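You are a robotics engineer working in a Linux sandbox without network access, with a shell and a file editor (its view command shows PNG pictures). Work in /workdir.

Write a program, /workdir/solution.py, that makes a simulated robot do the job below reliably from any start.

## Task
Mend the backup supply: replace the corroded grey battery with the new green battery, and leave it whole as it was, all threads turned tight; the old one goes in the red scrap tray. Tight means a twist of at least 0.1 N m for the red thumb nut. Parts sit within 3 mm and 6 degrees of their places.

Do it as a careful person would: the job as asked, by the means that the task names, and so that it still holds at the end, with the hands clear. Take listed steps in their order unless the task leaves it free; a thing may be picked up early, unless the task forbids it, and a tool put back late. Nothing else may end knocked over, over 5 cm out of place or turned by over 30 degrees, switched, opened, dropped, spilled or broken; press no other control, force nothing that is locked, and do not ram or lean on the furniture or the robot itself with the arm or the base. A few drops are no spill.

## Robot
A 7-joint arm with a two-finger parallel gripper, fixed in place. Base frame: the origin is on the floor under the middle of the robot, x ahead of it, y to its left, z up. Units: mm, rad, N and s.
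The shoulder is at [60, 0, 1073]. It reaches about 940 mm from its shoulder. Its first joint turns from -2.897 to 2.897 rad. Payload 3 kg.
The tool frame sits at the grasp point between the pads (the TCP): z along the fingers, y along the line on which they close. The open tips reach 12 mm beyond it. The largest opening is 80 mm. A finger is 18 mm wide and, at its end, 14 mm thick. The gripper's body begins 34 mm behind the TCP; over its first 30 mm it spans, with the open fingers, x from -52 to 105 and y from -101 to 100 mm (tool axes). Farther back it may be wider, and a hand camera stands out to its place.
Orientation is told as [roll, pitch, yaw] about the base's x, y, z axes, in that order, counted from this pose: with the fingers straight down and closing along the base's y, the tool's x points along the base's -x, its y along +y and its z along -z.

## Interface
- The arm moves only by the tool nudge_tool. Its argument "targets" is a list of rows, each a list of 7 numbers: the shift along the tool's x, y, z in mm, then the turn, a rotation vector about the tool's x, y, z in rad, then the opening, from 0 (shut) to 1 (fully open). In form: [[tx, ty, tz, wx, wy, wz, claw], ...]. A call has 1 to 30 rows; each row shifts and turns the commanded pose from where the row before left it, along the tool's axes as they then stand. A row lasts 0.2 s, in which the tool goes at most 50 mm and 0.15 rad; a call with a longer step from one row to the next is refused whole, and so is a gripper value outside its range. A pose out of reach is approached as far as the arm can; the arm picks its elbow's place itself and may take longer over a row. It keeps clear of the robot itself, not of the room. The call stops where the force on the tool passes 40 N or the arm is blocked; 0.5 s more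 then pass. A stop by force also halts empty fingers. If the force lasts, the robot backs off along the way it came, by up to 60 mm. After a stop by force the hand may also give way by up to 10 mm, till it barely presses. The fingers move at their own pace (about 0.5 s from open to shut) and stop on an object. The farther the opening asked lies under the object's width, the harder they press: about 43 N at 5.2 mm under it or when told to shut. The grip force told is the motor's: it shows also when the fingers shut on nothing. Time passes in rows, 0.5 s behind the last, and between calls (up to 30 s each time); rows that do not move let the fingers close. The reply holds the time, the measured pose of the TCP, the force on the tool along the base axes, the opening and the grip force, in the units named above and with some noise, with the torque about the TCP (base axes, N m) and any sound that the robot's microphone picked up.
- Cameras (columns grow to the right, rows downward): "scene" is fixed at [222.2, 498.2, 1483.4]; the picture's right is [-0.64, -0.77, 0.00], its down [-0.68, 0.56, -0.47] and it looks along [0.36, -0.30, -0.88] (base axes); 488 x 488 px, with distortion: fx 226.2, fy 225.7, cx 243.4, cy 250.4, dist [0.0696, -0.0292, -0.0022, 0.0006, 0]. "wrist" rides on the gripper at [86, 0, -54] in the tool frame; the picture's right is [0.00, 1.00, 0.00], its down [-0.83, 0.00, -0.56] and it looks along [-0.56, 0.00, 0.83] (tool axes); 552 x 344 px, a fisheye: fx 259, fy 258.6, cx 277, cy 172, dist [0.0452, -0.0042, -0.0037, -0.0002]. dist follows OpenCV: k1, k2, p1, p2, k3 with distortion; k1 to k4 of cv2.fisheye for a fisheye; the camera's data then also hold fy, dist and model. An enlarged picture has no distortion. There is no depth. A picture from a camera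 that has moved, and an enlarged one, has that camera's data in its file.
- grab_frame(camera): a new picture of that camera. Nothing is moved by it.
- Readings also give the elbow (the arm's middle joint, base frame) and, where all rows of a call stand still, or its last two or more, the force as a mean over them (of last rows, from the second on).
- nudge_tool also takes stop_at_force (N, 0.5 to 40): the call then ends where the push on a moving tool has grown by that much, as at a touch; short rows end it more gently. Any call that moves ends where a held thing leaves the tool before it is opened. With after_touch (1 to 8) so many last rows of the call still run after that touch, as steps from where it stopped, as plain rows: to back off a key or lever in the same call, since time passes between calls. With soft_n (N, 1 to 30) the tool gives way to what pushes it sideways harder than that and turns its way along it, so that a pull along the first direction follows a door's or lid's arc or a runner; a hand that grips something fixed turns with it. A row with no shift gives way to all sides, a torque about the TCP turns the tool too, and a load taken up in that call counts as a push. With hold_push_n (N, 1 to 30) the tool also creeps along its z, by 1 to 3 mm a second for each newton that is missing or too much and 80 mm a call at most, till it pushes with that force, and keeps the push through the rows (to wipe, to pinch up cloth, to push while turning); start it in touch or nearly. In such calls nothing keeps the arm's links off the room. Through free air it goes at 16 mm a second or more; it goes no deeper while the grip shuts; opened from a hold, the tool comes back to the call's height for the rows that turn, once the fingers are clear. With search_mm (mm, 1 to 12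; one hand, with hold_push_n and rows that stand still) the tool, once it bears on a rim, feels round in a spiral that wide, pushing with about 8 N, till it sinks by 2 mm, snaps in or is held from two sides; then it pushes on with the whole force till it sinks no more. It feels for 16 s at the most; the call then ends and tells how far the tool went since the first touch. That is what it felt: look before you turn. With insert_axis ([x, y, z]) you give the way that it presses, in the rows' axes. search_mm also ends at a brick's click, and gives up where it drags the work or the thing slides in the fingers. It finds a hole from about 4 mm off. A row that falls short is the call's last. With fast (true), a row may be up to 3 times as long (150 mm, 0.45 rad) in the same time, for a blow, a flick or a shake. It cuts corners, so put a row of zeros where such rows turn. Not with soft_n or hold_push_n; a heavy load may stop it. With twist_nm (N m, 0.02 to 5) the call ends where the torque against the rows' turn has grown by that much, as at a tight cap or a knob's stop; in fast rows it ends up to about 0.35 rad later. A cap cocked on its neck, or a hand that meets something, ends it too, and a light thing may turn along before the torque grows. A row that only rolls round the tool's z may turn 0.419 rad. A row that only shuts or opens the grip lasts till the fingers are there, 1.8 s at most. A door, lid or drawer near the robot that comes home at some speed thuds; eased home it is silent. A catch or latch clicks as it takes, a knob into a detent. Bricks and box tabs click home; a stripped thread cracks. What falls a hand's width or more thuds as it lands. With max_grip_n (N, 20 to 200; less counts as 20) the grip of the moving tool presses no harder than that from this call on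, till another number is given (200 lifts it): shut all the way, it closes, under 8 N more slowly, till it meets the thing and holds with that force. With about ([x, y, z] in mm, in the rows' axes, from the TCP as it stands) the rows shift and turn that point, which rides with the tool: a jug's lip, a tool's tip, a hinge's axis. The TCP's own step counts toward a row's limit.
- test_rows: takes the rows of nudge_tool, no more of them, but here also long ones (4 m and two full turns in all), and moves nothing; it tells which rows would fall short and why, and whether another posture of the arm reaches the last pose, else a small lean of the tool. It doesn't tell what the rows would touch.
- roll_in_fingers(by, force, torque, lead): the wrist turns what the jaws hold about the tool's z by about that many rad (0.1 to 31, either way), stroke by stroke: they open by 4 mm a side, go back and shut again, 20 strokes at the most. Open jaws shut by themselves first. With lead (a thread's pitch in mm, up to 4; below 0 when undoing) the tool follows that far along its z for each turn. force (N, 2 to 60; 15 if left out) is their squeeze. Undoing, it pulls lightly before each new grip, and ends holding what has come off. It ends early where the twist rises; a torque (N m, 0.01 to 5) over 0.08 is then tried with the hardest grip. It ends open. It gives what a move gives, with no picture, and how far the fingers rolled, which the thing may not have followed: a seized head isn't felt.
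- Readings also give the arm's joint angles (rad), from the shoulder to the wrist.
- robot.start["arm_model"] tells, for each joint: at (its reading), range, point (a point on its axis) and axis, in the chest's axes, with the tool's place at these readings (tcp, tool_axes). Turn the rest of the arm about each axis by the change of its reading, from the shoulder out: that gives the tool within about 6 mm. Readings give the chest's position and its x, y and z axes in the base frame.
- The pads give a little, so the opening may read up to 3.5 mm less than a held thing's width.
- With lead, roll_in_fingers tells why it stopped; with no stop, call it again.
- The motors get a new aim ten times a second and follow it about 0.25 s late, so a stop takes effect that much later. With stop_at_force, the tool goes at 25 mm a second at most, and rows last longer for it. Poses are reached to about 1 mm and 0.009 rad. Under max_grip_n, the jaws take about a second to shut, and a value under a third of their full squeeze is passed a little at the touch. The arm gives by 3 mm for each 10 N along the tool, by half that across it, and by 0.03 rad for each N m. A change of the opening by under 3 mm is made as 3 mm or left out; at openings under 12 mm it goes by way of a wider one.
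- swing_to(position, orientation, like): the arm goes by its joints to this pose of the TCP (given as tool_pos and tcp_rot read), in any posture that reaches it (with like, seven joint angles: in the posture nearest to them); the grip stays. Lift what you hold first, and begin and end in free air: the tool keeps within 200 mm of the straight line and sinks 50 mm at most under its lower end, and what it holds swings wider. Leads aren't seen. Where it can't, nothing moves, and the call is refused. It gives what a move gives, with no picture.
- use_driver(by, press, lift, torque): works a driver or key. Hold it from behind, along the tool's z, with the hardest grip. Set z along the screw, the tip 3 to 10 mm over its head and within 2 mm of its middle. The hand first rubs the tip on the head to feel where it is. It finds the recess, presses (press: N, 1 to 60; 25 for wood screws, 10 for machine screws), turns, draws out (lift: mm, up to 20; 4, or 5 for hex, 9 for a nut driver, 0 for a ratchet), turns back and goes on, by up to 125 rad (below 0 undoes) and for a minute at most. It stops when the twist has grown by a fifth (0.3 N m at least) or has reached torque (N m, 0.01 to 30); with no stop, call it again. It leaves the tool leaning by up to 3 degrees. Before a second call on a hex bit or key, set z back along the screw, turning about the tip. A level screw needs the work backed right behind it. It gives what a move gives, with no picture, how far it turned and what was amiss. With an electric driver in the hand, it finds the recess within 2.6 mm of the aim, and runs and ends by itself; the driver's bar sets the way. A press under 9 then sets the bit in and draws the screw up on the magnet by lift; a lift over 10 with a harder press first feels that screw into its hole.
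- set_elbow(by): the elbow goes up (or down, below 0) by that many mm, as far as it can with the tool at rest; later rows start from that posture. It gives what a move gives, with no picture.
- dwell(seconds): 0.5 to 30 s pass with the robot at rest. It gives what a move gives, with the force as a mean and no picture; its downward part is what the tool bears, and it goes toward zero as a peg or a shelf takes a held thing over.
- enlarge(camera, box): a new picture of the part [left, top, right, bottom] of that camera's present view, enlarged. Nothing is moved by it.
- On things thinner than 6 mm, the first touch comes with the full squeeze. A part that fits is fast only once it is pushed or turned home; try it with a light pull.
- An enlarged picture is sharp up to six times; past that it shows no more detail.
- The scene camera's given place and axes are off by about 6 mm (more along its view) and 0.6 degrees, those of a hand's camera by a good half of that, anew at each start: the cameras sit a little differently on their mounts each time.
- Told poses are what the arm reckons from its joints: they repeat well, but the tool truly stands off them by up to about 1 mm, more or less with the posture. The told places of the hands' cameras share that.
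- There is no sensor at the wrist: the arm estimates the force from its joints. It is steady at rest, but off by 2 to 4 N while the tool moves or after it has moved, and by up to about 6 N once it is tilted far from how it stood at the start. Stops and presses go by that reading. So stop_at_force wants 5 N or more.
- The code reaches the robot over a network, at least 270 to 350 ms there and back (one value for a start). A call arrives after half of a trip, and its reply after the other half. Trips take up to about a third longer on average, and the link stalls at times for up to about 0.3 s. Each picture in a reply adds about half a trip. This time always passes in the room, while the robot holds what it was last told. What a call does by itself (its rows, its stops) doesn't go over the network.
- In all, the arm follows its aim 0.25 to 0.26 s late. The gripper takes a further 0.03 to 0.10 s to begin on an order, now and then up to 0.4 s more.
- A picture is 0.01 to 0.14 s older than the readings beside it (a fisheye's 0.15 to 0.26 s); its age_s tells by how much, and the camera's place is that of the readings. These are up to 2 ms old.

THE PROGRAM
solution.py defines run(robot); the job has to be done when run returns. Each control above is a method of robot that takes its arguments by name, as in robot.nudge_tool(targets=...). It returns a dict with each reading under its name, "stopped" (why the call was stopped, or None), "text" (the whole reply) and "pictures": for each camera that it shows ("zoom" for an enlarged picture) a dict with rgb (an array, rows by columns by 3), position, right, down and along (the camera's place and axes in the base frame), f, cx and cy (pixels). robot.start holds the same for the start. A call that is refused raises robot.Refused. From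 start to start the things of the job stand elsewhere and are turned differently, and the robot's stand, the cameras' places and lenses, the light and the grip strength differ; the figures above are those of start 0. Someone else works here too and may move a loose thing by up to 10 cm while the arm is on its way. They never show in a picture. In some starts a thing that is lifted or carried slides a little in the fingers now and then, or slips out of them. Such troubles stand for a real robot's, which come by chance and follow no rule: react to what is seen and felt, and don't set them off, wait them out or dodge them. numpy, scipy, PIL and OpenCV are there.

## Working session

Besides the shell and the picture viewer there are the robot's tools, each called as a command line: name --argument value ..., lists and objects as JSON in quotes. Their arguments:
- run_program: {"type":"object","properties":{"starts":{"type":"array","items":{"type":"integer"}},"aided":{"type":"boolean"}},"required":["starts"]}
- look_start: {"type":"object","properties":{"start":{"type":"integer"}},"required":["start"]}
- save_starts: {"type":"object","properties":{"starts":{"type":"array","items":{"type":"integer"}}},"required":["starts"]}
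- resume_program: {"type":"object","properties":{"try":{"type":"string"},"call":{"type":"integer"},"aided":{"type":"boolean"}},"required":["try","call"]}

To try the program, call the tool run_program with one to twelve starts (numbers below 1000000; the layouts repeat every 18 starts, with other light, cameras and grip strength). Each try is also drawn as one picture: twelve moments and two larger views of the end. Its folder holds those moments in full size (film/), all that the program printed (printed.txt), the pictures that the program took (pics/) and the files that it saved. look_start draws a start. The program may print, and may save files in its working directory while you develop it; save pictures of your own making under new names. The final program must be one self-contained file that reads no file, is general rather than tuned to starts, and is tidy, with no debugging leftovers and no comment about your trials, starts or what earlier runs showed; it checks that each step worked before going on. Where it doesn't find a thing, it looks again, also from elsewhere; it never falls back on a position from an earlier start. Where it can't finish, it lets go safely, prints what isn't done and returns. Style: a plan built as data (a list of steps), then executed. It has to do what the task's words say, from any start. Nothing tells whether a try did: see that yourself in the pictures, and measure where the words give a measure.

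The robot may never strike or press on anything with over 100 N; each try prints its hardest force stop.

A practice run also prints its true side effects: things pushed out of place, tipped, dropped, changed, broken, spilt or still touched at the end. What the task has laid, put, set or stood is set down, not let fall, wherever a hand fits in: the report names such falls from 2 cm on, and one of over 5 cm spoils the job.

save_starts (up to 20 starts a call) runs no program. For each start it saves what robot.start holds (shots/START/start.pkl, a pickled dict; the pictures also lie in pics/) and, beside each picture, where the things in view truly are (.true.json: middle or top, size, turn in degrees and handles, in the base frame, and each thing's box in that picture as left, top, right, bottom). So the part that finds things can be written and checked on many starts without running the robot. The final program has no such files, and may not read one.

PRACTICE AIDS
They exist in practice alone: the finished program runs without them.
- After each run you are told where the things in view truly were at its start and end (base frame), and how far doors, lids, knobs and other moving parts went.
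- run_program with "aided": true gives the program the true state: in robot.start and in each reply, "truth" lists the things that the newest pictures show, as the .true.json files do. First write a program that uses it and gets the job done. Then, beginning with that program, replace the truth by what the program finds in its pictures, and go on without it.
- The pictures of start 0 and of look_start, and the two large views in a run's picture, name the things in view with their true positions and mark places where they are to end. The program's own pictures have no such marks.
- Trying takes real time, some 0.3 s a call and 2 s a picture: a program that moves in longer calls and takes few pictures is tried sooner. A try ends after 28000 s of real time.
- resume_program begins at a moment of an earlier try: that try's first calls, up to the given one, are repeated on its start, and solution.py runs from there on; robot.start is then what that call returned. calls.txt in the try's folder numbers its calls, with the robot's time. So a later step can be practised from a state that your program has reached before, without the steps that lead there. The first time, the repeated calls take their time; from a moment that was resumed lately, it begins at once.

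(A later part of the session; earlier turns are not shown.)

View /workdir/pics/m.png

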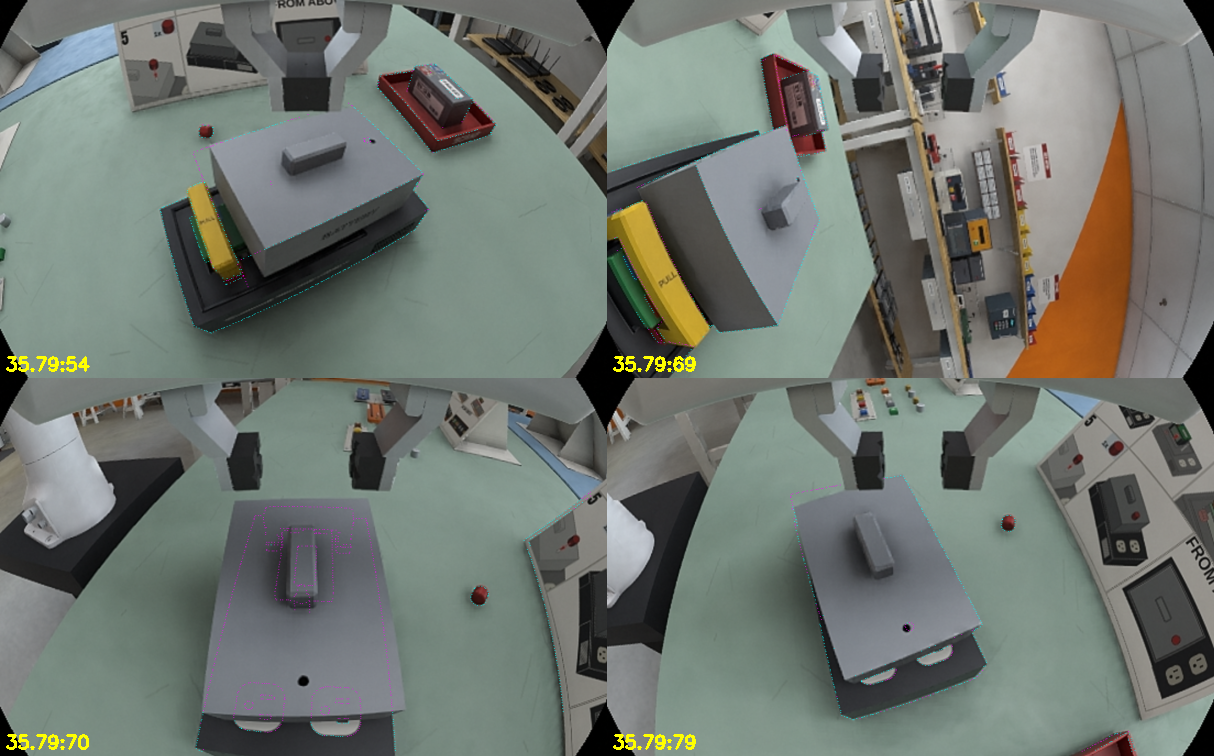

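```bash
cd /workdir && wc -l dev/p*.py && cat dev/p5_workplace.py
```

```text
  318 dev/p1_geometry.py
  346 dev/p2_vision.py
  156 dev/p3_arm.py
   96 dev/p4_grasps.py
  367 dev/p5_workplace.py
  390 dev/p6_job.py
 1673 total


# ---------------------------------------------------------------- what is where

CLEAR = BENCH + 132.0  # over this height nothing is in the way
CELL, CELLS = 10.0, 110
FAIR, SURE, SURE_OF_NUT = 0.5, 0.68, 0.9  # qualities of a match; the nut looks much alike from all sides
SIDES = (0.0, 1.7, -1.3, 3.1)

# Freedoms of a fit: along x, y, z and about them.
ON_BENCH = (6, 6, 0.3, 0.001, 0.001, 0.06)
PERCHED = (8, 8, 8, 0.15, 0.15, 0.15)
UNCALIBRATED = (10, 10, 10, 0.01, 0.01, 0.05)
IN_SEAT = (0.5, 0.5, 3, 0.02, 0.02, 0.02)
HELD_FAST = (0.3, 0.3, 0.2, 0.001, 0.002, 0.003)
HELD_SLIPPED = (3, 0.4, 3, 0.004, 0.06, 0.006)
HELD_ASKEW = (3, 3, 3, 0.15, 0.1, 0.02)


def cell_of(points):
    return tuple(np.moveaxis(np.clip(np.round(points[..., :2] / CELL).astype(int) + CELLS, 0, 2 * CELLS), -1, 0))


class Workplace:
    """Keeps track of the parts and of the bare bench."""

    def __init__(self, arm):
        self.arm = arm
        self.mount, self.freedom = np.eye(4), UNCALIBRATED
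        self.loose, self.confirmed = {}, set()
        self.seated = frozenset({"old battery", "link", "cover", "nut"})
        self.held, self.in_hand, self.held_width, self.held_is_seen = None, None, 0.0, False
        self.cells = lattice((0, 0, BENCH), CELL, CELLS)
        self.bare, self.seen = np.zeros((2, *self.cells.shape[:2]))

    def seat(self, name):
        return self.loose["supply"] @ SEATS[name]

    def pose(self, name):
        if name == self.held:
            return self.arm.pose @ self.in_hand
        return self.seat(name) if name in self.seated else self.loose[name]

    def shape(self, name):
        return assembly(self.seated) if name == "supply" else SHAPES[name]

    def bodies(self, but=None):
        return [(self.shape(name), pose) for name, pose in self.loose.items() if name != but]

    def level_at(self, point):
        """The height of the bench, or of the supply or the tray, at this point."""
        stands = [(self.shape(name), self.loose[name]) for name in ("supply", "tray") if name in self.loose]
        return CLEAR - cast(np.array([*point[:2], CLEAR]), -np.array([UP], float), stands)[0][0]

    def settled(self, name, pose):
        """The pose squared up and let down on what lies beneath; the round nut is turned like the supply."""
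        solids = SHAPES[name]
        pose = squared(solids, pose)
        if name == "nut" and face_up(pose)[2]:
            pose = shift(*pose[:3, 3]) @ turn(z=heading(self.loose["supply"])) @ upended(face_up(pose))
        return resting(solids, pose, self.level_at(middle_of(solids, pose)) if name in SEATS else BENCH)

    def is_sunk(self, solids, pose):
        """Whether a pose puts a part into the bench, the supply or the tray."""
        middle = middle_of(solids, pose)
        return max(BENCH - carry(pose, corners_of(solids))[:, 2].min(), self.level_at(middle) - middle[2]) > 5

    def note_hold(self, name, in_hand):
        self.loose.pop(name, None)
        self.seated -= {name}
        self.held, self.in_hand, self.held_width = name, in_hand, self.arm.width

    def note_seated(self, name):
        self.loose.pop(name, None)
        self.seated |= {name}

    def note_loose(self, name, pose):
        self.seated -= {name}
        self.confirmed.discard(name)
        self.loose[name] = pose

    def note_release(self, seated=False):
        if seated:
            self.note_seated(self.held)
        else:
            self.note_loose(self.held, self.settled(self.held, self.pose(self.held)))
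        self.held = None

    # Moving about

    def depth(self, tool):
        """How far the hand, with what it holds, reaches down among the parts at this pose."""
        lowest = carry(tool, corners_of(hand_shape(80)))[:, 2].min()
        if self.held:
            lowest = min(lowest, carry(tool @ self.in_hand, corners_of(SHAPES[self.held]))[:, 2].min())
        return max(CLEAR - lowest, 0)

    def clear_above(self, tool):
        return self.arm.within_reach(raised(tool, self.depth(tool)))

    def withdraw(self):
        """Back empty fingers off what they are round, and go up."""
        if not self.held and self.depth(self.arm.pose) > 8:
            with contextlib.suppress(Trouble):
                self.arm.move(self.arm.pose @ shift(z=-45), pace=20.0)
        if self.depth(self.arm.pose) > 8:
            self.arm.move(self.clear_above(self.arm.pose), pace=20.0)

    def travel(self, goal):
        """Go up, then across to the pose over the goal; a raised elbow may help where the arm falls short."""
        self.withdraw()
        self.arm.mind_elbow()
        for _ in range(3):
            try:
                self.arm.go([self.clear_above(pose) for pose in self.arm.path(self.clear_above(goal), pace=35.0)])
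                return self.check_hold()
            except OutOfReach:
                continue
            finally:
                self.arm.mind_elbow()
        raise OutOfReach("the arm cannot get there")

    def has_slipped(self):
        return bool(self.held) and self.arm.width < min(8, self.held_width - 4)

    def check_hold(self):
        if self.has_slipped():
            raise Trouble(f"the {self.held} has slipped out of the fingers")

    # Looking

    def photograph(self):
        """A wrist picture; what the fingers hold is measured in it."""
        view = View(self.arm.call("grab_frame", camera="wrist")["pictures"]["wrist"], self.mount)
        self.check_hold()
        view.hand = [(finger_shape(round(self.arm.width)), self.arm.pose)]
        if self.held:
            self.measure_held(view)
            view.hand.append((SHAPES[self.held], self.pose(self.held)))
        self.chart(view)
        return view

    def measure_held(self, view):
        """Fit the held part with more and more freedom, as long as that fits clearly better."""
        tool, solids, others = self.arm.pose, SHAPES[self.held], view.hand + self.bodies()
        best = (0.3, self.pose(self.held))
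        for freedom, reach, slid in ((HELD_FAST, 1.0, 0), (HELD_SLIPPED, 3.0, 0), (HELD_SLIPPED, 9.0, 0),
                                     (HELD_ASKEW, 9.0, 0), (HELD_ASKEW, 9.0, 0.3), (HELD_ASKEW, 9.0, -0.3)):
            if best[0] < 0.85 and (not slid or best[0] < 0.55):
                pose, support = fit(view, solids, tool @ turn(y=slid) @ self.in_hand, others, freedom, reach, tool)
                best = (support, pose) if support > best[0] + 0.1 else best
        self.held_is_seen, self.in_hand = best[0] > 0.3, inverse(tool) @ best[1]

    def match(self, view, name, rough, reach):
        """Fit a part near a rough pose, lying flat or else perched on something: the quality, and the pose."""
        solids, others = self.shape(name), self.bodies(but=name)
        starts = [(self.settled(name, rough), self.freedom, 0.0)]
        if name in SEATS and (face_up(rough) != UP or any(gap((solids, rough), other) < 15 for other in others)):
            starts.append((rough, PERCHED, 0.08))
        best = (0.0, rough)
        for pose, freedom, doubt in starts:
            pose, support = fit(view, solids, pose, others + view.hand, freedom, reach)
            if 0.2 < support < 0.85:
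                pose, support = fit(view, solids, pose, others + view.hand, freedom, 3.0)
            like, seen = likeness(view, solids, pose, others + view.hand)
            quality = support * min(like / 0.5, 1) - doubt
            if quality > best[0] and seen > 0.15 and not (doubt and self.is_sunk(solids, pose)):
                best = (quality, pose)
        return best

    def guesses(self, view, name, around, radius):
        """Batches of rough poses of a part, the likeliest first, each with its doubt and its reach."""
        solids, known, last = self.shape(name), self.bodies(but=name), self.loose.get(name)

        def search(rests, count):
            return [pose for rest in rests for _, pose in candidates(view, solids, rest, around, radius, known)[:count]]

        if last is not None:
            yield 0.0, 4.0, [last]
            yield 0.02, 12.0, [last]
        yield 0.02, 12.0, search([shift(z=BENCH) if last is None else self.settled(name, last)], 4)
        if name in SEATS and last is not None:
            yield 0.02, 12.0, [self.seat(name)]
            levels = {BENCH} | {round(self.level_at(spot)) for spot in lattice(around, 30, 1).reshape(-1, 3)}
            for ups in (FACES, RIDGES):
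                rests = [resting(solids, upended(up), level) for up in ups for level in levels]
                yield 0.2 if name in self.confirmed else 0.08, 12.0, search(rests, 2)

    def right_way_round(self, view, name, pose):
        """The pose, or its twin if the part's hole or label shows that it lies the other way round."""
        if name not in MARKS:
            return pose
        (place, swap), sign = MARKS[name], sign_of_label if name == "link" else sign_of_hole
        bodies = [(SHAPES[name], pose)] + self.bodies(but=name) + view.hand
        own, twin = (sign(view, way @ place, bodies) for way in (pose, pose @ swap))
        return pose @ swap if twin > own + 0.15 else pose

    def spot(self, view, name, around=None, radius=140.0):
        """Find a part in a wrist picture: where it was, or else near a point."""
        last, best, sure = self.loose.get(name), (0.0, None), SURE_OF_NUT if name == "nut" else SURE
        around = middle_of(SHAPES[name], last) if around is None else around
        stride = max(5, ball_of(SHAPES[name])[1] / 9)

        def rated(rough, reach, doubt):
            quality, pose = self.match(view, name, rough, reach)
            return quality - doubt - (0 if last is None else 0.015 * apart(pose, last)[1]), pose

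        for doubt, reach, poses in self.guesses(view, name, around, radius):
            found = foremost(rated(rough, reach, doubt) for rough in poses)
            if 0.25 < found[0] < 0.8:
                restarts = [found[1] @ shift(*stride * np.array(face)) for face in FACES]
                found = foremost([found] + [rated(rough, 0.8 * stride, doubt + 0.02) for rough in restarts])
            best = foremost([best, found])
            if best[0] > sure:
                self.confirmed.add(name)
                break
        if best[0] > FAIR:
            self.loose[name] = self.right_way_round(view, name, best[1])
        else:
            self.confirmed.discard(name)
        return best[0] > FAIR

    def sightings(self, picture, name):
        """Points at which a scene picture shows the like of a part, best first."""
        points = []
        for score, pose in candidates(View(picture), self.shape(name), shift(z=BENCH), self.arm.shoulder, 950.0):
            if score > 0.42 and all(np.linalg.norm(pose[:3, 3] - other) > 100 for other in points):
                points.append(pose[:3, 3])
        return points

    def places_to_look(self, name, sides):
        """Points and sides to look from: where the part was, where the scene camera sees its like, all round."""
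        scene = self.arm.robot.start["pictures"]["scene"]
        if name in self.loose:
            yield from itertools.product([middle_of(SHAPES[name], self.loose[name])], sides)
        else:
            yield from itertools.product(self.sightings(scene, name)[:1], sides[:2])
        ahead = self.arm.bearing(np.add(scene["position"], np.multiply(scene["along"], 900)))
        sweep = [carry(standing(*self.arm.shoulder[:2], ahead + by), (600, 0, 0)) for by in (0, 0.5, -0.5, 1.0, -1.0)]
        for side in sides[:2]:
            scene = self.arm.call("grab_frame", camera="scene")["pictures"]["scene"]
            yield from itertools.product(self.sightings(scene, name)[:2] + sweep, [side])

    def vantage(self, point, side=0.0):
        """A pose that shows this point of the bench from this side, beside what the fingers hold."""
        bearing = self.arm.bearing(point) - (0.3 if self.held else 0)
        distance = np.clip(np.linalg.norm((point - self.arm.shoulder)[:2]), 400, 740)
        over = standing(*self.arm.shoulder[:2], bearing, BENCH + 220) @ shift(distance)
        return over @ turn(z=side) @ shift(-50) @ DOWN

    def find(self, name, first_side=0):
        for point, side in self.places_to_look(name, np.roll(SIDES, -first_side)):
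            if self.arm.strain(self.vantage(point, side)) < np.inf:
                self.travel(self.vantage(point, side))
                if self.spot(self.photograph(), name, point, 260.0):
                    return
        raise Trouble(f"the {name} is not found")

    def stays(self, name):
        """Measure a part anew; tells whether it is about where it was."""
        name = "supply" if name in self.seated else name
        before = self.loose[name]
        if not self.spot(self.photograph(), name):
            self.find(name)
            return False
        distance, angle = apart(before, self.loose[name])
        return distance < 5 and angle < (0.3 if name == "nut" else 0.08)

    def sits(self, name):
        """Whether a picture shows the part all the way down in its seat."""
        self.withdraw()
        view = self.photograph()
        if not self.spot(view, "supply"):
            self.find("supply")
            view = self.photograph()
        others = [(assembly(self.seated - {name}), self.loose["supply"])] + self.bodies(but="supply") + view.hand
        pose, support = fit(view, SHAPES[name], self.seat(name), others, IN_SEAT, 4.0)
        distance, angle = apart(self.seat(name), pose)
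        return support > 0.4 and distance < 2.2 and angle < 0.07

    def calibrate(self):
        """Find how the wrist camera sits, from pictures of the supply taken from all round."""
        outlines = []
        for side, height in ((-1.3, 205), (0.2, 175), (1.7, 205), (3.1, 175)):
            x, y = self.loose["supply"][:2, 3]
            self.travel(standing(x, y, self.arm.bearing((x, y)) + side, BENCH + height) @ shift(10) @ DOWN)
            view = self.photograph()
            if not self.spot(view, "supply"):
                raise Trouble("the supply is not where it was seen")
            outlines.append(Outline(view, self.shape("supply"), self.loose["supply"], view.hand))
            outlines[-1].search(self.loose["supply"], 0)
            mount, pose = reconcile(outlines, self.loose["supply"])
            if min(outline.support(pose) for outline in outlines) < 0.45:
                raise Trouble("the pictures of the supply do not agree")
            self.mount, self.loose["supply"] = mount, pose
        self.freedom = ON_BENCH
        self.bare[:], self.seen[:] = 0, 0
        for outline in outlines:
            self.chart(outline.view)

    # Room on the bench

    def chart(self, view):
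        """Note where this picture shows bare bench; near and recent pictures count most."""
        distance = np.linalg.norm(self.cells - view.eye, axis=-1)
        near = (distance < 650) & view.inside(view.project(self.cells))
        if near.any():
            points, unhidden = self.cells[near], near.copy()
            colours, sight = view.colours(points)
            unhidden[near] = sight & (cast(view.eye, unit(points - view.eye), self.bodies())[3] < 0)
            sight = ndimage.binary_erosion(unhidden, np.ones((3, 3)))[near]
            weight, kept = sight * (300 / distance[near]) ** 3, np.where(sight, 0.7, 1)
            self.bare[near] = kept * self.bare[near] + weight * colours[:, TABLE]
            self.seen[near] = kept * self.seen[near] + weight

    def maps(self, but=None):
        """Maps of the bench: how high things may stand on it, and how far it is to the next thing or edge."""
        known, own = np.zeros((2, *self.bare.shape), np.float32)
        for name, pose in self.loose.items():
            for corners in sorted((carry(pose, s.corners) for s in self.shape(name)), key=lambda c: c[:, 2].max()):
                outline = cv2.convexHull(np.stack(cell_of(corners)[::-1], -1).astype(np.int32))
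                cv2.fillConvexPoly(own if name == but else known, outline, corners[:, 2].max() - BENCH)
        free = ((self.bare > 0.6 * self.seen) | (own > 0)) & (known == 0)
        beyond_edge = np.any([free[cell_of(share * self.cells)] for share in np.linspace(0.3, 1, 30)], axis=0)
        strange = ndimage.distance_transform_edt(~free & (known == 0) & beyond_edge)
        roof = BENCH + np.maximum(known, np.minimum(1.9 * CELL * strange, 280))
        return roof, CELL * ndimage.distance_transform_edt(free)

    def judge(self, but=None):
        """A function that tells how awkward a grasp of a part at a pose is for the arm and the hand."""
        roof, bodies = self.maps(but)[0], self.bodies(but)

        def awkwardness(pose, grasp):
            tool, hand = pose @ grasp.tool, open_hand(grasp.width)
            strain = max(self.arm.strain(raised(tool @ shift(z=-back), up))
                         for back in (0, 70) for up in (0, CLEAR - BENCH))
            if strain == np.inf:
                return strain
            room = min([carry(tool, corners_of(hand))[:, 2].min() - BENCH] + [gap((hand, tool), b) for b in bodies])
            palm = carry(tool, skeleton_of(PALM))
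            headroom = (palm[:, 2] - roof[cell_of(palm)]).min()
            return np.inf if room < -1 else strain + max(1.5 - room, 0) + max(10 - headroom, 0) / 6

        return awkwardness

    def parking(self, rest, grasp, next_grasps):
        """A roomy place nearby to set the held part down as `rest` lies, where one of the next grasps can be made."""
        solids, room, awkwardness = SHAPES[self.held], self.maps()[1], self.judge()
        rest = shift(*-middle_of(solids, rest)[:2]) @ rest
        corners = carry(rest, corners_of(solids))
        footprint = np.array(list(itertools.product(*np.linspace(corners.min(0), corners.max(0), 5).T[:2], [0])))
        reach = np.linalg.norm(self.cells[..., :2] - self.arm.shoulder[:2], axis=-1)
        spots = self.cells[::2, ::2][((room > 30) & (reach > 350) & (reach < 760))[::2, ::2]]
        way, options = np.linalg.norm(spots - self.pose(self.held)[:3, 3], axis=1), []
        for yaw in np.arange(12) * np.pi / 6:
            margin = room[cell_of(spots[:, None] + carry(turn(z=yaw), footprint))].min(1)
            cost = np.where(margin > 20, (100 - np.minimum(margin, 100)) ** 2 / 900 + way / 120, np.inf)
            options += [(cost[k], standing(*spots[k, :2], yaw, 0) @ rest) for k in np.argsort(cost)[:60]]

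        def handling(pose):
            cost = awkwardness(pose, grasp) + 0.4 * abs(self.arm.posture(pose @ grasp.tool)[3] - self.arm.roll)
            return cost if cost == np.inf else cost + cheapest(next_grasps, lambda later: awkwardness(pose, later))[0]

        pose = cheapest(options, handling)[1]
        if pose is None:
            raise Trouble(f"there is no room to put the {self.held} down")
        return pose
```

```bash
cd /workdir && cat dev/p6_job.py
```

```text
# ---------------------------------------------------------------- the job

# Heights over its seat: where a part is last measured, where it starts to creep, and over which a stop means
# that it has to feel round for the way, or is stuck.
Entry = collections.namedtuple("Entry", "look creep short stuck")
ENTRIES = {"new battery": Entry(42, 32, 3.0, 6.0), "link": Entry(25, 11, 3.5, 5.5),
           "cover": Entry(60, 14, 2.0, 5.5), "nut": Entry(20, 11, 6.5, 6.5)}
THREAD = 33.0  # rad that the nut runs freely down its stud
TIGHT = 0.25  # N m; the nut needs 0.1, and the arm's sense of twist is coarse
ATTEMPTS = 6


class Job:
    def __init__(self, robot):
        self.arm = Arm(robot)
        self.work = Workplace(self.arm)
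        self.tried = []  # tool poses aimed at since a part was last lifted
        self.fallen = None  # the part that last slipped out of the fingers

    # Choosing

    def goals(self, name):
        """(cost, pose) options for where a part is to end: its seat, or near the middle of the tray."""
        if name != "old battery":
            return [(0.0, self.work.seat(name))]
        tray, corners, options = self.work.loose["tray"], corners_of(SHAPES[name]), []
        inward = np.clip(2 * unit((self.arm.shoulder - tray[:3, 3]) @ tray[:3, :2]), -1, 1)
        for yaw in np.arange(24) * np.pi / 12:
            play = TRAY_INSIDE - np.abs(carry(turn(z=yaw), corners)[:, :2]).max(0) - 8
            options += [(share + max(15 - play.min(), 0) / 10, tray @ standing(*share * play * inward, yaw, 4))
                        for share in (0, 0.5, 1) if play.min() > 0]
        return options

    def best_goal(self, name, grasp, awkwardness):
        return cheapest(self.goals(name), lambda goal: awkwardness(goal, grasp))

    def usual_grasps(self, name):
        """(cost, grasp) options with which an upright part can be brought to its goal."""
        awkwardness = self.work.judge(but=name)
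        return [(grasp.cost + self.best_goal(name, grasp, awkwardness)[0], grasp) for grasp in USUAL_GRASPS[name]]

    def choose_grasp(self, name):
        """A usual grasp where one can well be made, else one to set a loose part down better with."""
        pose, awkwardness, loose = self.work.pose(name), self.work.judge(but=name), name in self.work.loose

        def drawback(grasp):
            offsets = [apart(pose @ grasp.tool, tool) for tool in self.tried]
            return awkwardness(pose, grasp) + 4 * sum(distance < 8 and angle < 0.25 for distance, angle in offsets)

        least, best = cheapest(self.usual_grasps(name) if tilt_of(pose) < 0.6 else [], drawback)
        for roll, surcharge in ((0, 8), (0.14, 11.5), (0.27, 15), (0.4, 18)):
            if loose and surcharge < least:
                cost, grasp = cheapest(other_grasps(name, pose, roll), drawback)
                if cost + surcharge < least:
                    least, best = cost + surcharge, grasp
        if best is None:
            raise (HemmedIn if loose else Trouble)(f"the fingers cannot get at the {name}")
        return best

    def present_grasp(self):
        return Grasp(inverse(self.work.in_hand), self.arm.width, 0.0)

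    def suits(self, name):
        """Whether the held part can be brought to its goal as it sits in the fingers."""
        sideways, angle = PLAY[name]
        offsets = [self.work.in_hand @ grasp.tool for grasp in USUAL_GRASPS[name]]
        return (any(np.linalg.norm(off[:2, 3]) < sideways and tilt_of(off) < angle for off in offsets)
                and self.best_goal(name, self.present_grasp(), self.work.judge())[0] < np.inf)

    # Taking

    def reach_round(self, name):
        """Bring the open fingers round a part, measuring it on the way down."""
        arm, work = self.arm, self.work
        for _ in range(5):
            grasp = self.choose_grasp(name)
            self.tried.append(work.pose(name) @ grasp.tool)
            work.travel(self.tried[-1] @ shift(z=-70))
            arm.grip(grasp.width + SLACK + 2)
            if not work.stays(name):
                continue
            if arm.feel(work.pose(name) @ grasp.tool @ shift(z=-28)) or not work.stays(name):
                continue
            goal = work.pose(name) @ grasp.tool
            if not arm.feel(goal, pace=3.0):
                arm.trim(goal)
            if apart(arm.pose, goal)[0] < max(3, grasp.width / 6):
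                return grasp
        raise Trouble(f"the fingers do not get round the {name}")

    def unscrew(self):
        for force in (20, 20, 20, 60, 60, 60):
            if "come off" in self.arm.twirl(-31, force)[0]:
                return
        raise Trouble("the nut does not come off its stud")

    def pick(self, name):
        """Grip a part and lift it, slowly at first."""
        arm, work = self.arm, self.work
        on_stud = name == "nut" and np.linalg.norm((work.pose(name) - work.seat(name))[:2, 3]) < 5
        if on_stud:
            work.note_seated(name)
        grasp = self.reach_round(name)
        off = inverse(arm.pose) @ work.pose(name) @ grasp.tool
        if on_stud:
            self.unscrew()
            off = np.eye(4)
        arm.grip(0)
        if abs(arm.width - grasp.width) > max(4, 0.35 * grasp.width):
            raise Trouble(f"the fingers missed the {name}")
        work.note_hold(name, frame(off[:3, 3] * [1, 0, 1], rotvec_of(off) * [0, 1, 0]) @ inverse(grasp.tool))
        arm.move(raised(arm.pose, 16), pace=2.0)
        work.withdraw()
        work.check_hold()
        self.tried.clear()

    def take(self, name):
        """End with the part lifted in a grasp that suits its goal, setting it down to turn it where needed."""
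        for _ in range(5):
            if self.work.held != name:
                self.pick(name)
            if self.suits(name):
                return
            self.put_down()
        raise Trouble(f"the {name} cannot be taken in a way that suits")

    # Putting down

    def tool_for(self, pose):
        return pose @ inverse(self.work.in_hand)

    def land(self, pose, creep, force=6.0):
        """Lower the held part toward a pose till it bears; tells how far over that pose it stopped."""
        arm, goal = self.arm, self.tool_for(pose)
        if not arm.feel(raised(goal, creep)):
            arm.trim(raised(goal, creep), self.work.in_hand[:3, 3])
            arm.feel(raised(goal, -10), force, pace=1.5)
        self.work.check_hold()
        return arm.pose[2, 3] - goal[2, 3]

    def let_go(self, seated=False):
        self.work.note_release(seated)
        self.arm.grip(self.arm.width + SLACK)
        self.work.withdraw()

    def put_down(self):
        """Set the held part on a bare piece of bench, as near to upright as its grasp allows."""
        work, name = self.work, self.work.held
        for _ in range(4):
            rest = best_rest(name, self.present_grasp())[1]
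            if rest is None:
                break
            upright = face_up(rest) == UP
            later = self.usual_grasps(name) if upright else sorted(other_grasps(name, rest), key=lambda o: o[0])[:12]
            pose = work.parking(rest, self.present_grasp(), later)
            work.travel(self.tool_for(pose))
            work.photograph()
            roomy = work.maps()[1][cell_of(carry(pose, corners_of(SHAPES[name])))].min() > 15
            if (roomy and work.judge()(pose, self.present_grasp()) < np.inf
                    and self.land(pose, 8) < (5 if work.held_is_seen else 12)):
                self.let_go()
                work.stays(name)
                return
        raise Trouble(f"the {name} does not come down on the bench")

    def line_up(self, name):
        """Hold the part just over its seat, with both newly measured; the cover hides the supply from there."""
        arm, work, height = self.arm, self.work, ENTRIES[name].look
        for _ in range(5):
            self.take(name)
            work.travel(self.tool_for(work.seat(name) @ shift(45 if name == "cover" else 0, 0, height)))
            if not (work.stays("supply") and self.suits(name)):
                continue
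            if name == "cover":
                work.travel(self.tool_for(work.seat(name)))
            if arm.feel(self.tool_for(raised(work.seat(name), height))):
                continue
            if name == "cover" or work.stays("supply") and self.suits(name):
                return
        raise Trouble(f"the {name} cannot be lined up with its seat")

    def enter(self, name):
        """Bring a part down on its seat, feeling round for the way where it stops short."""
        self.line_up(name)
        seat, entry = self.work.seat(name), ENTRIES[name]
        if self.land(seat, entry.creep, force=5.0 if name == "nut" else 7.0) > entry.short:
            self.arm.feel_round()
            self.arm.press(2, 5)
            if self.work.pose(name)[2, 3] - seat[2, 3] > entry.stuck:
                raise Trouble(f"the {name} does not find its seat")

    def tighten(self):
        """Run the nut down with a light grip, then turn it with a hard one till the twist keeps stopping it."""
        run = 0.0
        for _ in range(3):
            stop, rolled = self.arm.twirl(min(THREAD - run, 31), 20)
            run += rolled
            if stop or run > THREAD - 1:
                break
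        shallow = self.arm.pose[2, 3] - (self.work.seat("nut") @ USUAL_GRASPS["nut"][0].tool)[2, 3]
        if shallow > 3:
            self.arm.feel(raised(self.arm.pose, 1.5 - shallow), pace=1.5)
        stops = 0
        for _ in range(8):
            stop, rolled = self.arm.twirl(2 if stops else 12, 60, torque=TIGHT)
            if "torque asked" in stop:
                stops += 2 if stops and rolled < 0.5 else 1
            if stops > 2:
                return
        raise Trouble("the nut does not get tight")

    # The actions

    def survey(self, name):
        self.work.find(name)
        self.work.calibrate()

    def locate(self, name):
        self.work.find(name)

    def move_away(self, name):
        if self.work.held != name:
            self.pick(name)
        self.put_down()

    def set_aside(self, name):
        if not self.is_aside(name, by=55):
            self.move_away(name)

    def scrap(self, name):
        """Set the part down in the tray; one that has fallen into it is taken up and set down properly."""
        work = self.work
        if self.is_in_tray(name) and self.fallen != name:
            return
        self.fallen = None
        for _ in range(4):
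            self.take(name)
            goal = self.best_goal(name, self.present_grasp(), work.judge())[1]
            in_tray = inverse(work.loose["tray"]) @ goal
            work.travel(self.tool_for(goal))
            if work.stays("tray") and self.suits(name) and self.land(work.loose["tray"] @ in_tray, 8) < 5:
                return self.let_go()
        raise Trouble(f"the {name} does not come down in the tray")

    def insert(self, name):
        self.enter(name)
        self.let_go(seated=True)

    def plug_in(self, name):
        """Push the link home; if it is not heard to snap, push on it once more with shut fingers."""
        arm = self.arm
        arm.heard = ""
        self.enter(name)
        arm.press(30, 12)
        arm.press(2, 10)
        self.let_go(seated=True)
        if "snap" not in arm.heard:
            arm.grip(0)
            self.work.stays("supply")
            on_top = raised(self.work.seat(name) @ self.choose_grasp(name).tool, 14)
            arm.feel(raised(on_top, -6))
            arm.press(30, 10)
            arm.feel(raised(arm.pose, -4), force=10.0, pace=0.5)
            arm.press(2, 10)

    def screw_on(self, name):
        self.enter(name)
        self.arm.press(4, 6)
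        self.work.check_hold()
        self.work.note_release(seated=True)
        self.tighten()
        self.arm.grip(USUAL_GRASPS[name][0].width + SLACK)

    def stand_clear(self, name):
        self.work.travel(self.work.vantage(self.work.pose(name)[:3, 3]))

    # The checks

    def is_known(self, name):
        return name in self.work.loose

    def is_aside(self, name, by=15):
        work = self.work
        return name in work.loose and gap((SHAPES[name], work.pose(name)), (SHAPES["supply"], work.pose("supply"))) > by

    def is_in_tray(self, name):
        if name not in self.work.loose:
            return False
        corners = carry(inverse(self.work.pose("tray")) @ self.work.pose(name), corners_of(SHAPES[name]))
        return bool((np.abs(corners[:, :2]) < TRAY_INSIDE + 3).all()) and tilt_of(self.work.pose(name)) < 0.1

    def is_seen_in_tray(self, name):
        self.work.find("tray")
        self.work.stays(name)
        return self.is_in_tray(name)

    def is_seated(self, name):
        """A part that is not seen in its seat counts as loose from then on."""
        if not self.work.sits(name):
            self.work.note_loose(name, self.work.seat(name))
        return name in self.work.seated

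    def is_snapped_in(self, name):
        return self.is_seated(name) and "snap" in self.arm.heard

    # Mending and giving up

    def get_clear(self):
        """Take the hand up, with what it still holds."""
        arm, work = self.arm, self.work
        if work.held:
            arm.grip(0)
            if work.has_slipped():
                self.fallen = work.held
                work.note_release()
        elif arm.opening == 0 and arm.width > 2:
            arm.grip(arm.width + SLACK)
        work.withdraw()

    def recover(self, name, attempt):
        """Get ready for another attempt: look from another side, and now and then take a held part anew."""
        self.get_clear()
        if self.work.held and attempt % 2 == 0:
            self.put_down()
        if name in self.work.seated:
            self.is_seated(name)
        if self.is_known(name):
            self.work.find(name, first_side=attempt - 1)

    def carry_out(self, step):
        """Do a step till its check holds; tells whether it did."""
        for attempt in range(ATTEMPTS):
            try:
                if attempt:
                    self.recover(step.part, attempt)
                step.action(self, step.part)
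                if step.check(self, step.part):
                    return True
                print(f"Tried to {step.title}, but the check does not bear it out.")
            except MISHAPS as mishap:
                print(f"Tried to {step.title}, but {mishap}.")
                if isinstance(mishap, HemmedIn) and not all(map(self.carry_out, step.detour)):
                    break
        return False

    def give_up(self):
        """Set down what is held, wherever that can be done, and take the hand clear."""
        arm, work = self.arm, self.work
        with contextlib.suppress(*MISHAPS):
            self.get_clear()
            if work.held:
                self.put_down()
        with contextlib.suppress(*MISHAPS):
            if work.held and arm.feel(raised(arm.pose, BENCH - arm.pose[2, 3])):
                self.let_go()
            work.withdraw()


# A step's detour is taken when its part is hemmed in.
Step = collections.namedtuple("Step", "title part action check detour", defaults=[()])
COVER_OFF = Step("lift off the cover", "cover", Job.set_aside, Job.is_aside)
COVER_ON = Step("put the cover on", "cover", Job.insert, Job.is_seated)
FREE_NUT = Step("move the nut to where there is room", "nut", Job.move_away, Job.is_aside)
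PLAN = [
    Step("find the supply", "supply", Job.survey, Job.is_known),
    Step("find the new battery", "new battery", Job.locate, Job.is_known),
    Step("find the scrap tray", "tray", Job.locate, Job.is_known),
    Step("undo the thumb nut and set it aside", "nut", Job.set_aside, Job.is_aside, [COVER_OFF]),
    COVER_OFF,
    Step("pull out the link", "link", Job.set_aside, Job.is_aside),
    Step("put the old battery in the scrap tray", "old battery", Job.scrap, Job.is_seen_in_tray),
    Step("put the new battery in", "new battery", Job.insert, Job.is_seated),
    Step("plug the link in", "link", Job.plug_in, Job.is_snapped_in),
    COVER_ON,
    Step("turn the thumb nut on tight", "nut", Job.screw_on, Job.is_seated, [COVER_OFF, FREE_NUT, COVER_ON]),
    Step("make sure of the old battery in the tray", "old battery", Job.scrap, Job.is_seen_in_tray),
    Step("take the hand clear", "supply", Job.stand_clear, Job.is_known),
]


def run(robot):
    job = Job(robot)
    for index, step in enumerate(PLAN):
        if not job.carry_out(step):
            job.give_up()
            print("Not done: " + "; ".join(left.title for left in PLAN[index:]) + ".")
            return
    print("Done: the new battery is in, the supply is closed, and the old battery is in the scrap tray.")
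```

```bash
cd /workdir && cat dev/p1_geometry.py
```

```text
"""Replace the battery of the backup supply.

The parts are known by their shapes and colours. Each is found by matching its model to the
pictures, measured again just before it is touched, and measured once more in the fingers.
Poses are 4x4 matrices in the base frame; units are mm, rad and N.
"""
import collections
import contextlib
import functools
import itertools

import cv2
import numpy as np
from scipy import ndimage
from scipy.spatial import ConvexHull
from scipy.spatial.transform import Rotation

BENCH = 740.0
DOWN = np.diag([-1.0, 1.0, -1.0, 1.0])
X, Y, UP = (1, 0, 0), (0, 1, 0), (0, 0, 1)
FACES, RIDGES = ([up for up in itertools.product((0, 1, -1), repeat=3) if np.abs(up).sum() == n] for n in (1, 2))


class Trouble(Exception):
    """Something went wrong that another attempt may mend."""


class OutOfReach(Trouble):
    """The arm fell short of a pose."""


class HemmedIn(Trouble):
    """A loose part lies where the fingers cannot get at it."""


MISHAPS = (Trouble, ValueError, ArithmeticError, LookupError, cv2.error)


def cheapest(options, extra=lambda value: 0.0):
    """Of (cost, value) options, the least cost plus extra(value) and its value; (inf, None) if none will do."""
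    best = (np.inf, None)
    for cost, value in sorted(options, key=lambda option: option[0]):
        if cost >= best[0]:
            break
        best = min(best, (cost + extra(value), value), key=lambda option: option[0])
    return best


def foremost(options):
    """Of (quality, value) options, the best; (0, None) if there is none."""
    return max(options, key=lambda option: option[0], default=(0.0, None))


# ---------------------------------------------------------------- geometry

def frame(position=(0, 0, 0), rotvec=(0, 0, 0)):
    pose = np.eye(4)
    pose[:3, :3] = Rotation.from_rotvec(rotvec).as_matrix()
    pose[:3, 3] = position
    return pose


def shift(x=0.0, y=0.0, z=0.0):
    return frame((x, y, z))


def turn(x=0.0, y=0.0, z=0.0):
    return frame(rotvec=(x, y, z))


def standing(x, y, yaw, z=BENCH):
    return frame((x, y, z), (0, 0, yaw))


def raised(pose, by):
    return shift(z=by) @ pose


def upended(up):
    """The least turn that makes this direction point up."""
    up = unit(np.array(up, float))
    axis = unit(np.cross(up, UP)) if abs(up[2]) < 1 - 1e-9 else np.array(X)
    return turn(*axis * np.arccos(np.clip(up[2], -1, 1)))


def inverse(pose):
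    return np.linalg.inv(pose)


def carry(pose, points):
    return np.asarray(points, float) @ pose[:3, :3].T + pose[:3, 3]


def rotvec_of(pose):
    return Rotation.from_matrix(pose[:3, :3]).as_rotvec()


def heading(pose):
    return np.arctan2(pose[1, 0], pose[0, 0])


def tilt_of(pose):
    return np.arccos(np.clip(pose[2, 2], -1, 1))


def face_up(pose):
    """The axis of a part that points most nearly up."""
    return max(FACES, key=lambda face: pose[2, :3] @ face)


def wrap(angle):
    return (angle + np.pi) % (2 * np.pi) - np.pi


def unit(vectors):
    return vectors / (np.linalg.norm(vectors, axis=-1, keepdims=True) + 1e-12)


def apart(a, b):
    """Distance and angle between two poses."""
    return np.linalg.norm(a[:3, 3] - b[:3, 3]), np.linalg.norm(rotvec_of(inverse(a) @ b))


# ---------------------------------------------------------------- models of the parts

TABLE, DARK, GREY, WHITE, RED, GREEN, YELLOW, BLUE, UNKNOWN = range(9)


class Solid:
    """A convex piece of one colour, with points along its edges; `traced` edges are looked for in pictures."""

    def __init__(self, corners, colour, traced=True):
        self.corners = np.array(corners, float)
        self.colour, self.traced = colour, traced
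        self.planes = np.unique(np.round(ConvexHull(self.corners).equations, 5) + 0.0, axis=0)
        on_plane = np.abs(self.corners @ self.planes[:, :3].T + self.planes[:, 3]) < 0.01
        samples = [np.zeros((0, 12))]
        for a, b in itertools.combinations(range(len(self.planes)), 2):
            ends = self.corners[on_plane[:, a] & on_plane[:, b]]
            if len(ends) != 2 or np.linalg.norm(ends[1] - ends[0]) < 0.8:
                continue
            count = int(np.ceil(np.linalg.norm(ends[1] - ends[0]) / 1.5))
            points = ends[0] + np.outer((np.arange(count) + 0.5) / count, ends[1] - ends[0])
            sides = np.r_[unit(ends[1] - ends[0]), self.planes[a, :3], self.planes[b, :3]]
            samples.append(np.c_[points, np.tile(sides, (count, 1))])
        self.edges = np.vstack(samples)

    def hit(self, origin, rays):
        """Distance along each ray to the solid (inf on a miss) and the normal there."""
        slope = rays @ self.planes[:, :3].T
        slope[np.abs(slope) < 1e-9] = 1e-9
        t = -(origin @ self.planes[:, :3].T + self.planes[:, 3]) / slope
        entry = np.where(slope < 0, t, -np.inf)
        near, far = entry.max(1), np.where(slope > 0, t, np.inf).min(1)
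        return np.where((near < far) & (near > 0), near, np.inf), self.planes[entry.argmax(1), :3]


def box(x, y, z, colour, bevel=0.0, traced=True):
    """A box between the given bounds; the bevel takes off its upper edges."""
    corners = list(itertools.product(x, y, (z[0], z[1] - bevel)))
    if bevel:
        corners += itertools.product((x[0] + bevel, x[1] - bevel), (y[0] + bevel, y[1] - bevel), z[1:])
    return Solid(corners, colour, traced)


def patch(x, y, z, colour, rounding=0.0):
    """A flat mark on a level face."""
    outline = list(itertools.product(x, y))
    if rounding:
        angles = (np.arange(16) + 0.5) * np.pi / 8
        outline = [((x[1] - rounding if np.cos(a) > 0 else x[0] + rounding) + 1.02 * rounding * np.cos(a),
                    (y[1] - rounding if np.sin(a) > 0 else y[0] + rounding) + 1.02 * rounding * np.sin(a))
                   for a in angles]
    return Solid([(*p, h) for p in outline for h in (z - 0.3, z + 0.1)], colour)


def lathe(x, profile, colour, sides=20):
    """A body of revolution about an upright axis at (x, 0), from (radius, height) pairs."""
    angles = np.arange(sides) * 2 * np.pi / sides
    return Solid([(x + r * np.cos(a), r * np.sin(a), z) for r, z in profile for a in angles], colour)


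def chamfered(half, height, bevel, colour):
    """A box of these half sizes, centred at this height, with all its edges taken off."""
    signs = np.array(list(itertools.product((1, -1), repeat=3)))
    return Solid(np.vstack([signs * (half - bevel * (1 - axis)) for axis in np.eye(3)]) + (0, 0, height), colour)


def walls(x, y, z, thickness, colour, traced=True):
    """Four walls just inside the given bounds."""
    def ends(low, high):
        return (low, low + thickness), (high - thickness, high)

    return (*(box(end, y, z, colour, traced=traced) for end in ends(*x)),
            *(box(x, end, z, colour, traced=traced) for end in ends(*y)))


def battery_shape(lid, case):
    return (box((-48.5, 48.5), (-21.5, 21.5), (44, 52), lid, bevel=1),
            box((-48.5, 48.5), (-21.5, 21.5), (0, 44), case),
            patch((-4, 40), (-8, 8), 52, WHITE),
            patch((-42, -22), (-19, -5), 52, RED),
            patch((-42, -22), (5, 19), 52, BLUE),
            box((-37, -27), (-14.5, -9.5), (52, 52.6), UNKNOWN, traced=False),
            box((-37, -27), (9.5, 14.5), (52, 52.6), UNKNOWN, traced=False),
            box((-35.5, 35.5), (-21.6, -21.5), (4, 39), UNKNOWN, traced=False))


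def outlet_shape(y):
    return (patch((69.5, 103), (y - 16, y + 16), 48.5, WHITE, rounding=10),
            patch((83.1, 88.9), (y - 10.1, y - 4.3), 48.6, DARK, rounding=2.9),
            patch((77.9, 80.7), (y - 0.3, y + 9.1), 48.6, DARK),
            patch((91.4, 94.4), (y + 0.7, y + 8.2), 48.6, DARK))


SHAPES = {
    "supply": (box((-120, 120), (-62.5, 62.5), (0, 48), DARK), *outlet_shape(-25), *outlet_shape(25),
               *walls((-108.5, 48.5), (-54.5, 54.5), (48, 51.5), 3, DARK, traced=False),
               box((-81.5, -62.5), (-40.2, -26.9), (48, 56), RED),
               box((-81.5, -62.5), (26.9, 40.2), (48, 56), BLUE),
               lathe(27, [(5, 48), (5, 92)], GREY, sides=12),
               lathe(27, [(2.7, 92), (2.7, 101.5), (1.8, 103)], GREY, sides=12)),
    "cover": (box((-75, 75), (-51, 51), (44, 47), GREY), *walls((-75, 75), (-51, 51), (0, 47), 3, GREY),
              box((-33.4, 17.4), (-8.1, 8.1), (47, 65), GREY, bevel=2),
              lathe(57, [(2.9, 46.8), (2.9, 47.1)], DARK, sides=12)),
    "nut": (lathe(0, [(8.4, 0), (9, 0.8), (9, 13.5), (7.5, 15)], RED),),
    "link": (chamfered((9, 40, 7.6), 33.4, 2.1, YELLOW),
             box((-8.2, 8.2), (-39.4, -28.6), (9.8, 27), YELLOW), box((-6, 6), (-36.7, -31), (0, 9.8), RED),
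             box((-8.2, 8.2), (28.6, 39.4), (9.8, 27), YELLOW), box((-6, 6), (31, 36.7), (0, 9.8), RED)),
    "old battery": battery_shape(GREY, GREY),
    "new battery": battery_shape(GREEN, DARK),
    "tray": (box((-61, 61), (-76, 76), (0, 4), RED, traced=False), *walls((-65, 65), (-80, 80), (0, 24.6), 3.8, RED)),
}

# Parts that look alike either way round but for a hole or a label: where that is, and the turn that swaps their ends.
MARKS = {"cover": (shift(57, 0, 47.1), turn(z=np.pi)), "nut": (turn(x=np.pi), shift(z=15) @ turn(x=np.pi)),
         "link": (shift(z=41), turn(z=np.pi))}
LABEL = ([(-6, -1.4), (-6, 1.4), (-4.1, 1.4), (-4.1, 0), (-6, 0)],  # the strokes of PULL on the link
         [(-2.8, 1.4), (-2.8, -1.4), (-0.5, -1.4), (-0.5, 1.4)],
         [(1, 1.4), (1, -1.4), (2.9, -1.4)],
         [(4, 1.4), (4, -1.4), (5.9, -1.4)])
PITCH = 1.0  # of the stud's thread
TRAY_INSIDE = np.array([61.0, 76.0])
SEATS = {"cover": shift(-30, 0, 48), "nut": shift(27, 0, 95), "link": shift(-72, 0, 48.2),
         "old battery": shift(-40, 0, 20.2), "new battery": shift(-40, 0, 20.2)}


@functools.lru_cache(maxsize=None)
def assembly(seated):
    """The supply as it looks with these parts in their seats."""
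    shown = [name for name in sorted(seated) if "cover" not in seated or name in ("cover", "nut")]
    return SHAPES["supply"] + tuple(Solid(carry(SEATS[name], solid.corners), solid.colour, solid.traced)
                                    for name in shown for solid in SHAPES[name])


@functools.lru_cache(maxsize=None)
def finger_shape(opening):
    """The two fingers, in the tool frame; a section is its half width, its near and far side, and its depth."""
    sections = [[(8.5, 0.5, 14.5, 11.5), (8.5, 0.5, 14.5, -6.5)],
                [(9, 8, 15, -4), (10.5, 12, 26, -22), (11, 12, 26, -36)]]
    return tuple(Solid([(x, side * (opening / 2 + y), z) for half, near, far, z in piece
                        for x in (-half, half) for y in (near, far)], UNKNOWN, traced=False)
                 for piece in sections for side in (-1, 1))


# Behind the fingers: the gripper's body, the fitting on its back, the camera with its strut, and the wrist.
PALM = tuple(box(x, (-half, half), z, UNKNOWN, traced=False) for x, half, z in (
    ((-22, 22), 102, (-150, -34)), ((-53, -22), 18, (-85, -45)), ((74, 111), 16, (-85, -47)),
    ((22, 80), 6, (-100, -70)), ((-55, 55), 60, (-270, -105))))


def hand_shape(opening):
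    return finger_shape(opening) + PALM


@functools.lru_cache(maxsize=None)
def corners_of(solids):
    return np.vstack([solid.corners for solid in solids])


@functools.lru_cache(maxsize=None)
def ball_of(solids):
    """Centre and radius of a ball round the solids."""
    corners = corners_of(solids)
    centre = (corners.min(0) + corners.max(0)) / 2
    return centre, np.linalg.norm(corners - centre, axis=1).max()


@functools.lru_cache(maxsize=None)
def skeleton_of(solids):
    return np.vstack([corners_of(solids)] + [solid.edges[2::5, :3] for solid in solids])


def middle_of(solids, pose):
    return carry(pose, ball_of(solids)[0])


def resting(solids, pose, level=BENCH):
    """The pose moved up or down till the solids touch this level."""
    return raised(pose, level - carry(pose, corners_of(solids))[:, 2].min())


def squared(solids, pose):
    """The pose turned about the middle of the solids till one of their faces is level."""
    pivot = shift(*middle_of(solids, pose))
    return pivot @ upended(pose[:3, :3] @ face_up(pose)) @ inverse(pivot) @ pose


def gap(a, b):
    """About how far apart two (solids, pose) bodies are; below zero where they overlap."""
    between_balls = np.linalg.norm(middle_of(*a) - middle_of(*b)) - ball_of(a[0])[1] - ball_of(b[0])[1]
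    if between_balls > 60:
        return between_balls
    least = np.inf
    for (solids, pose), (others, other_pose) in ((a, b), (b, a)):
        points = carry(inverse(other_pose) @ pose, skeleton_of(solids)).T
        least = min(least, *((s.planes[:, :3] @ points + s.planes[:, 3:]).max(0).min() for s in others))
    return least
```

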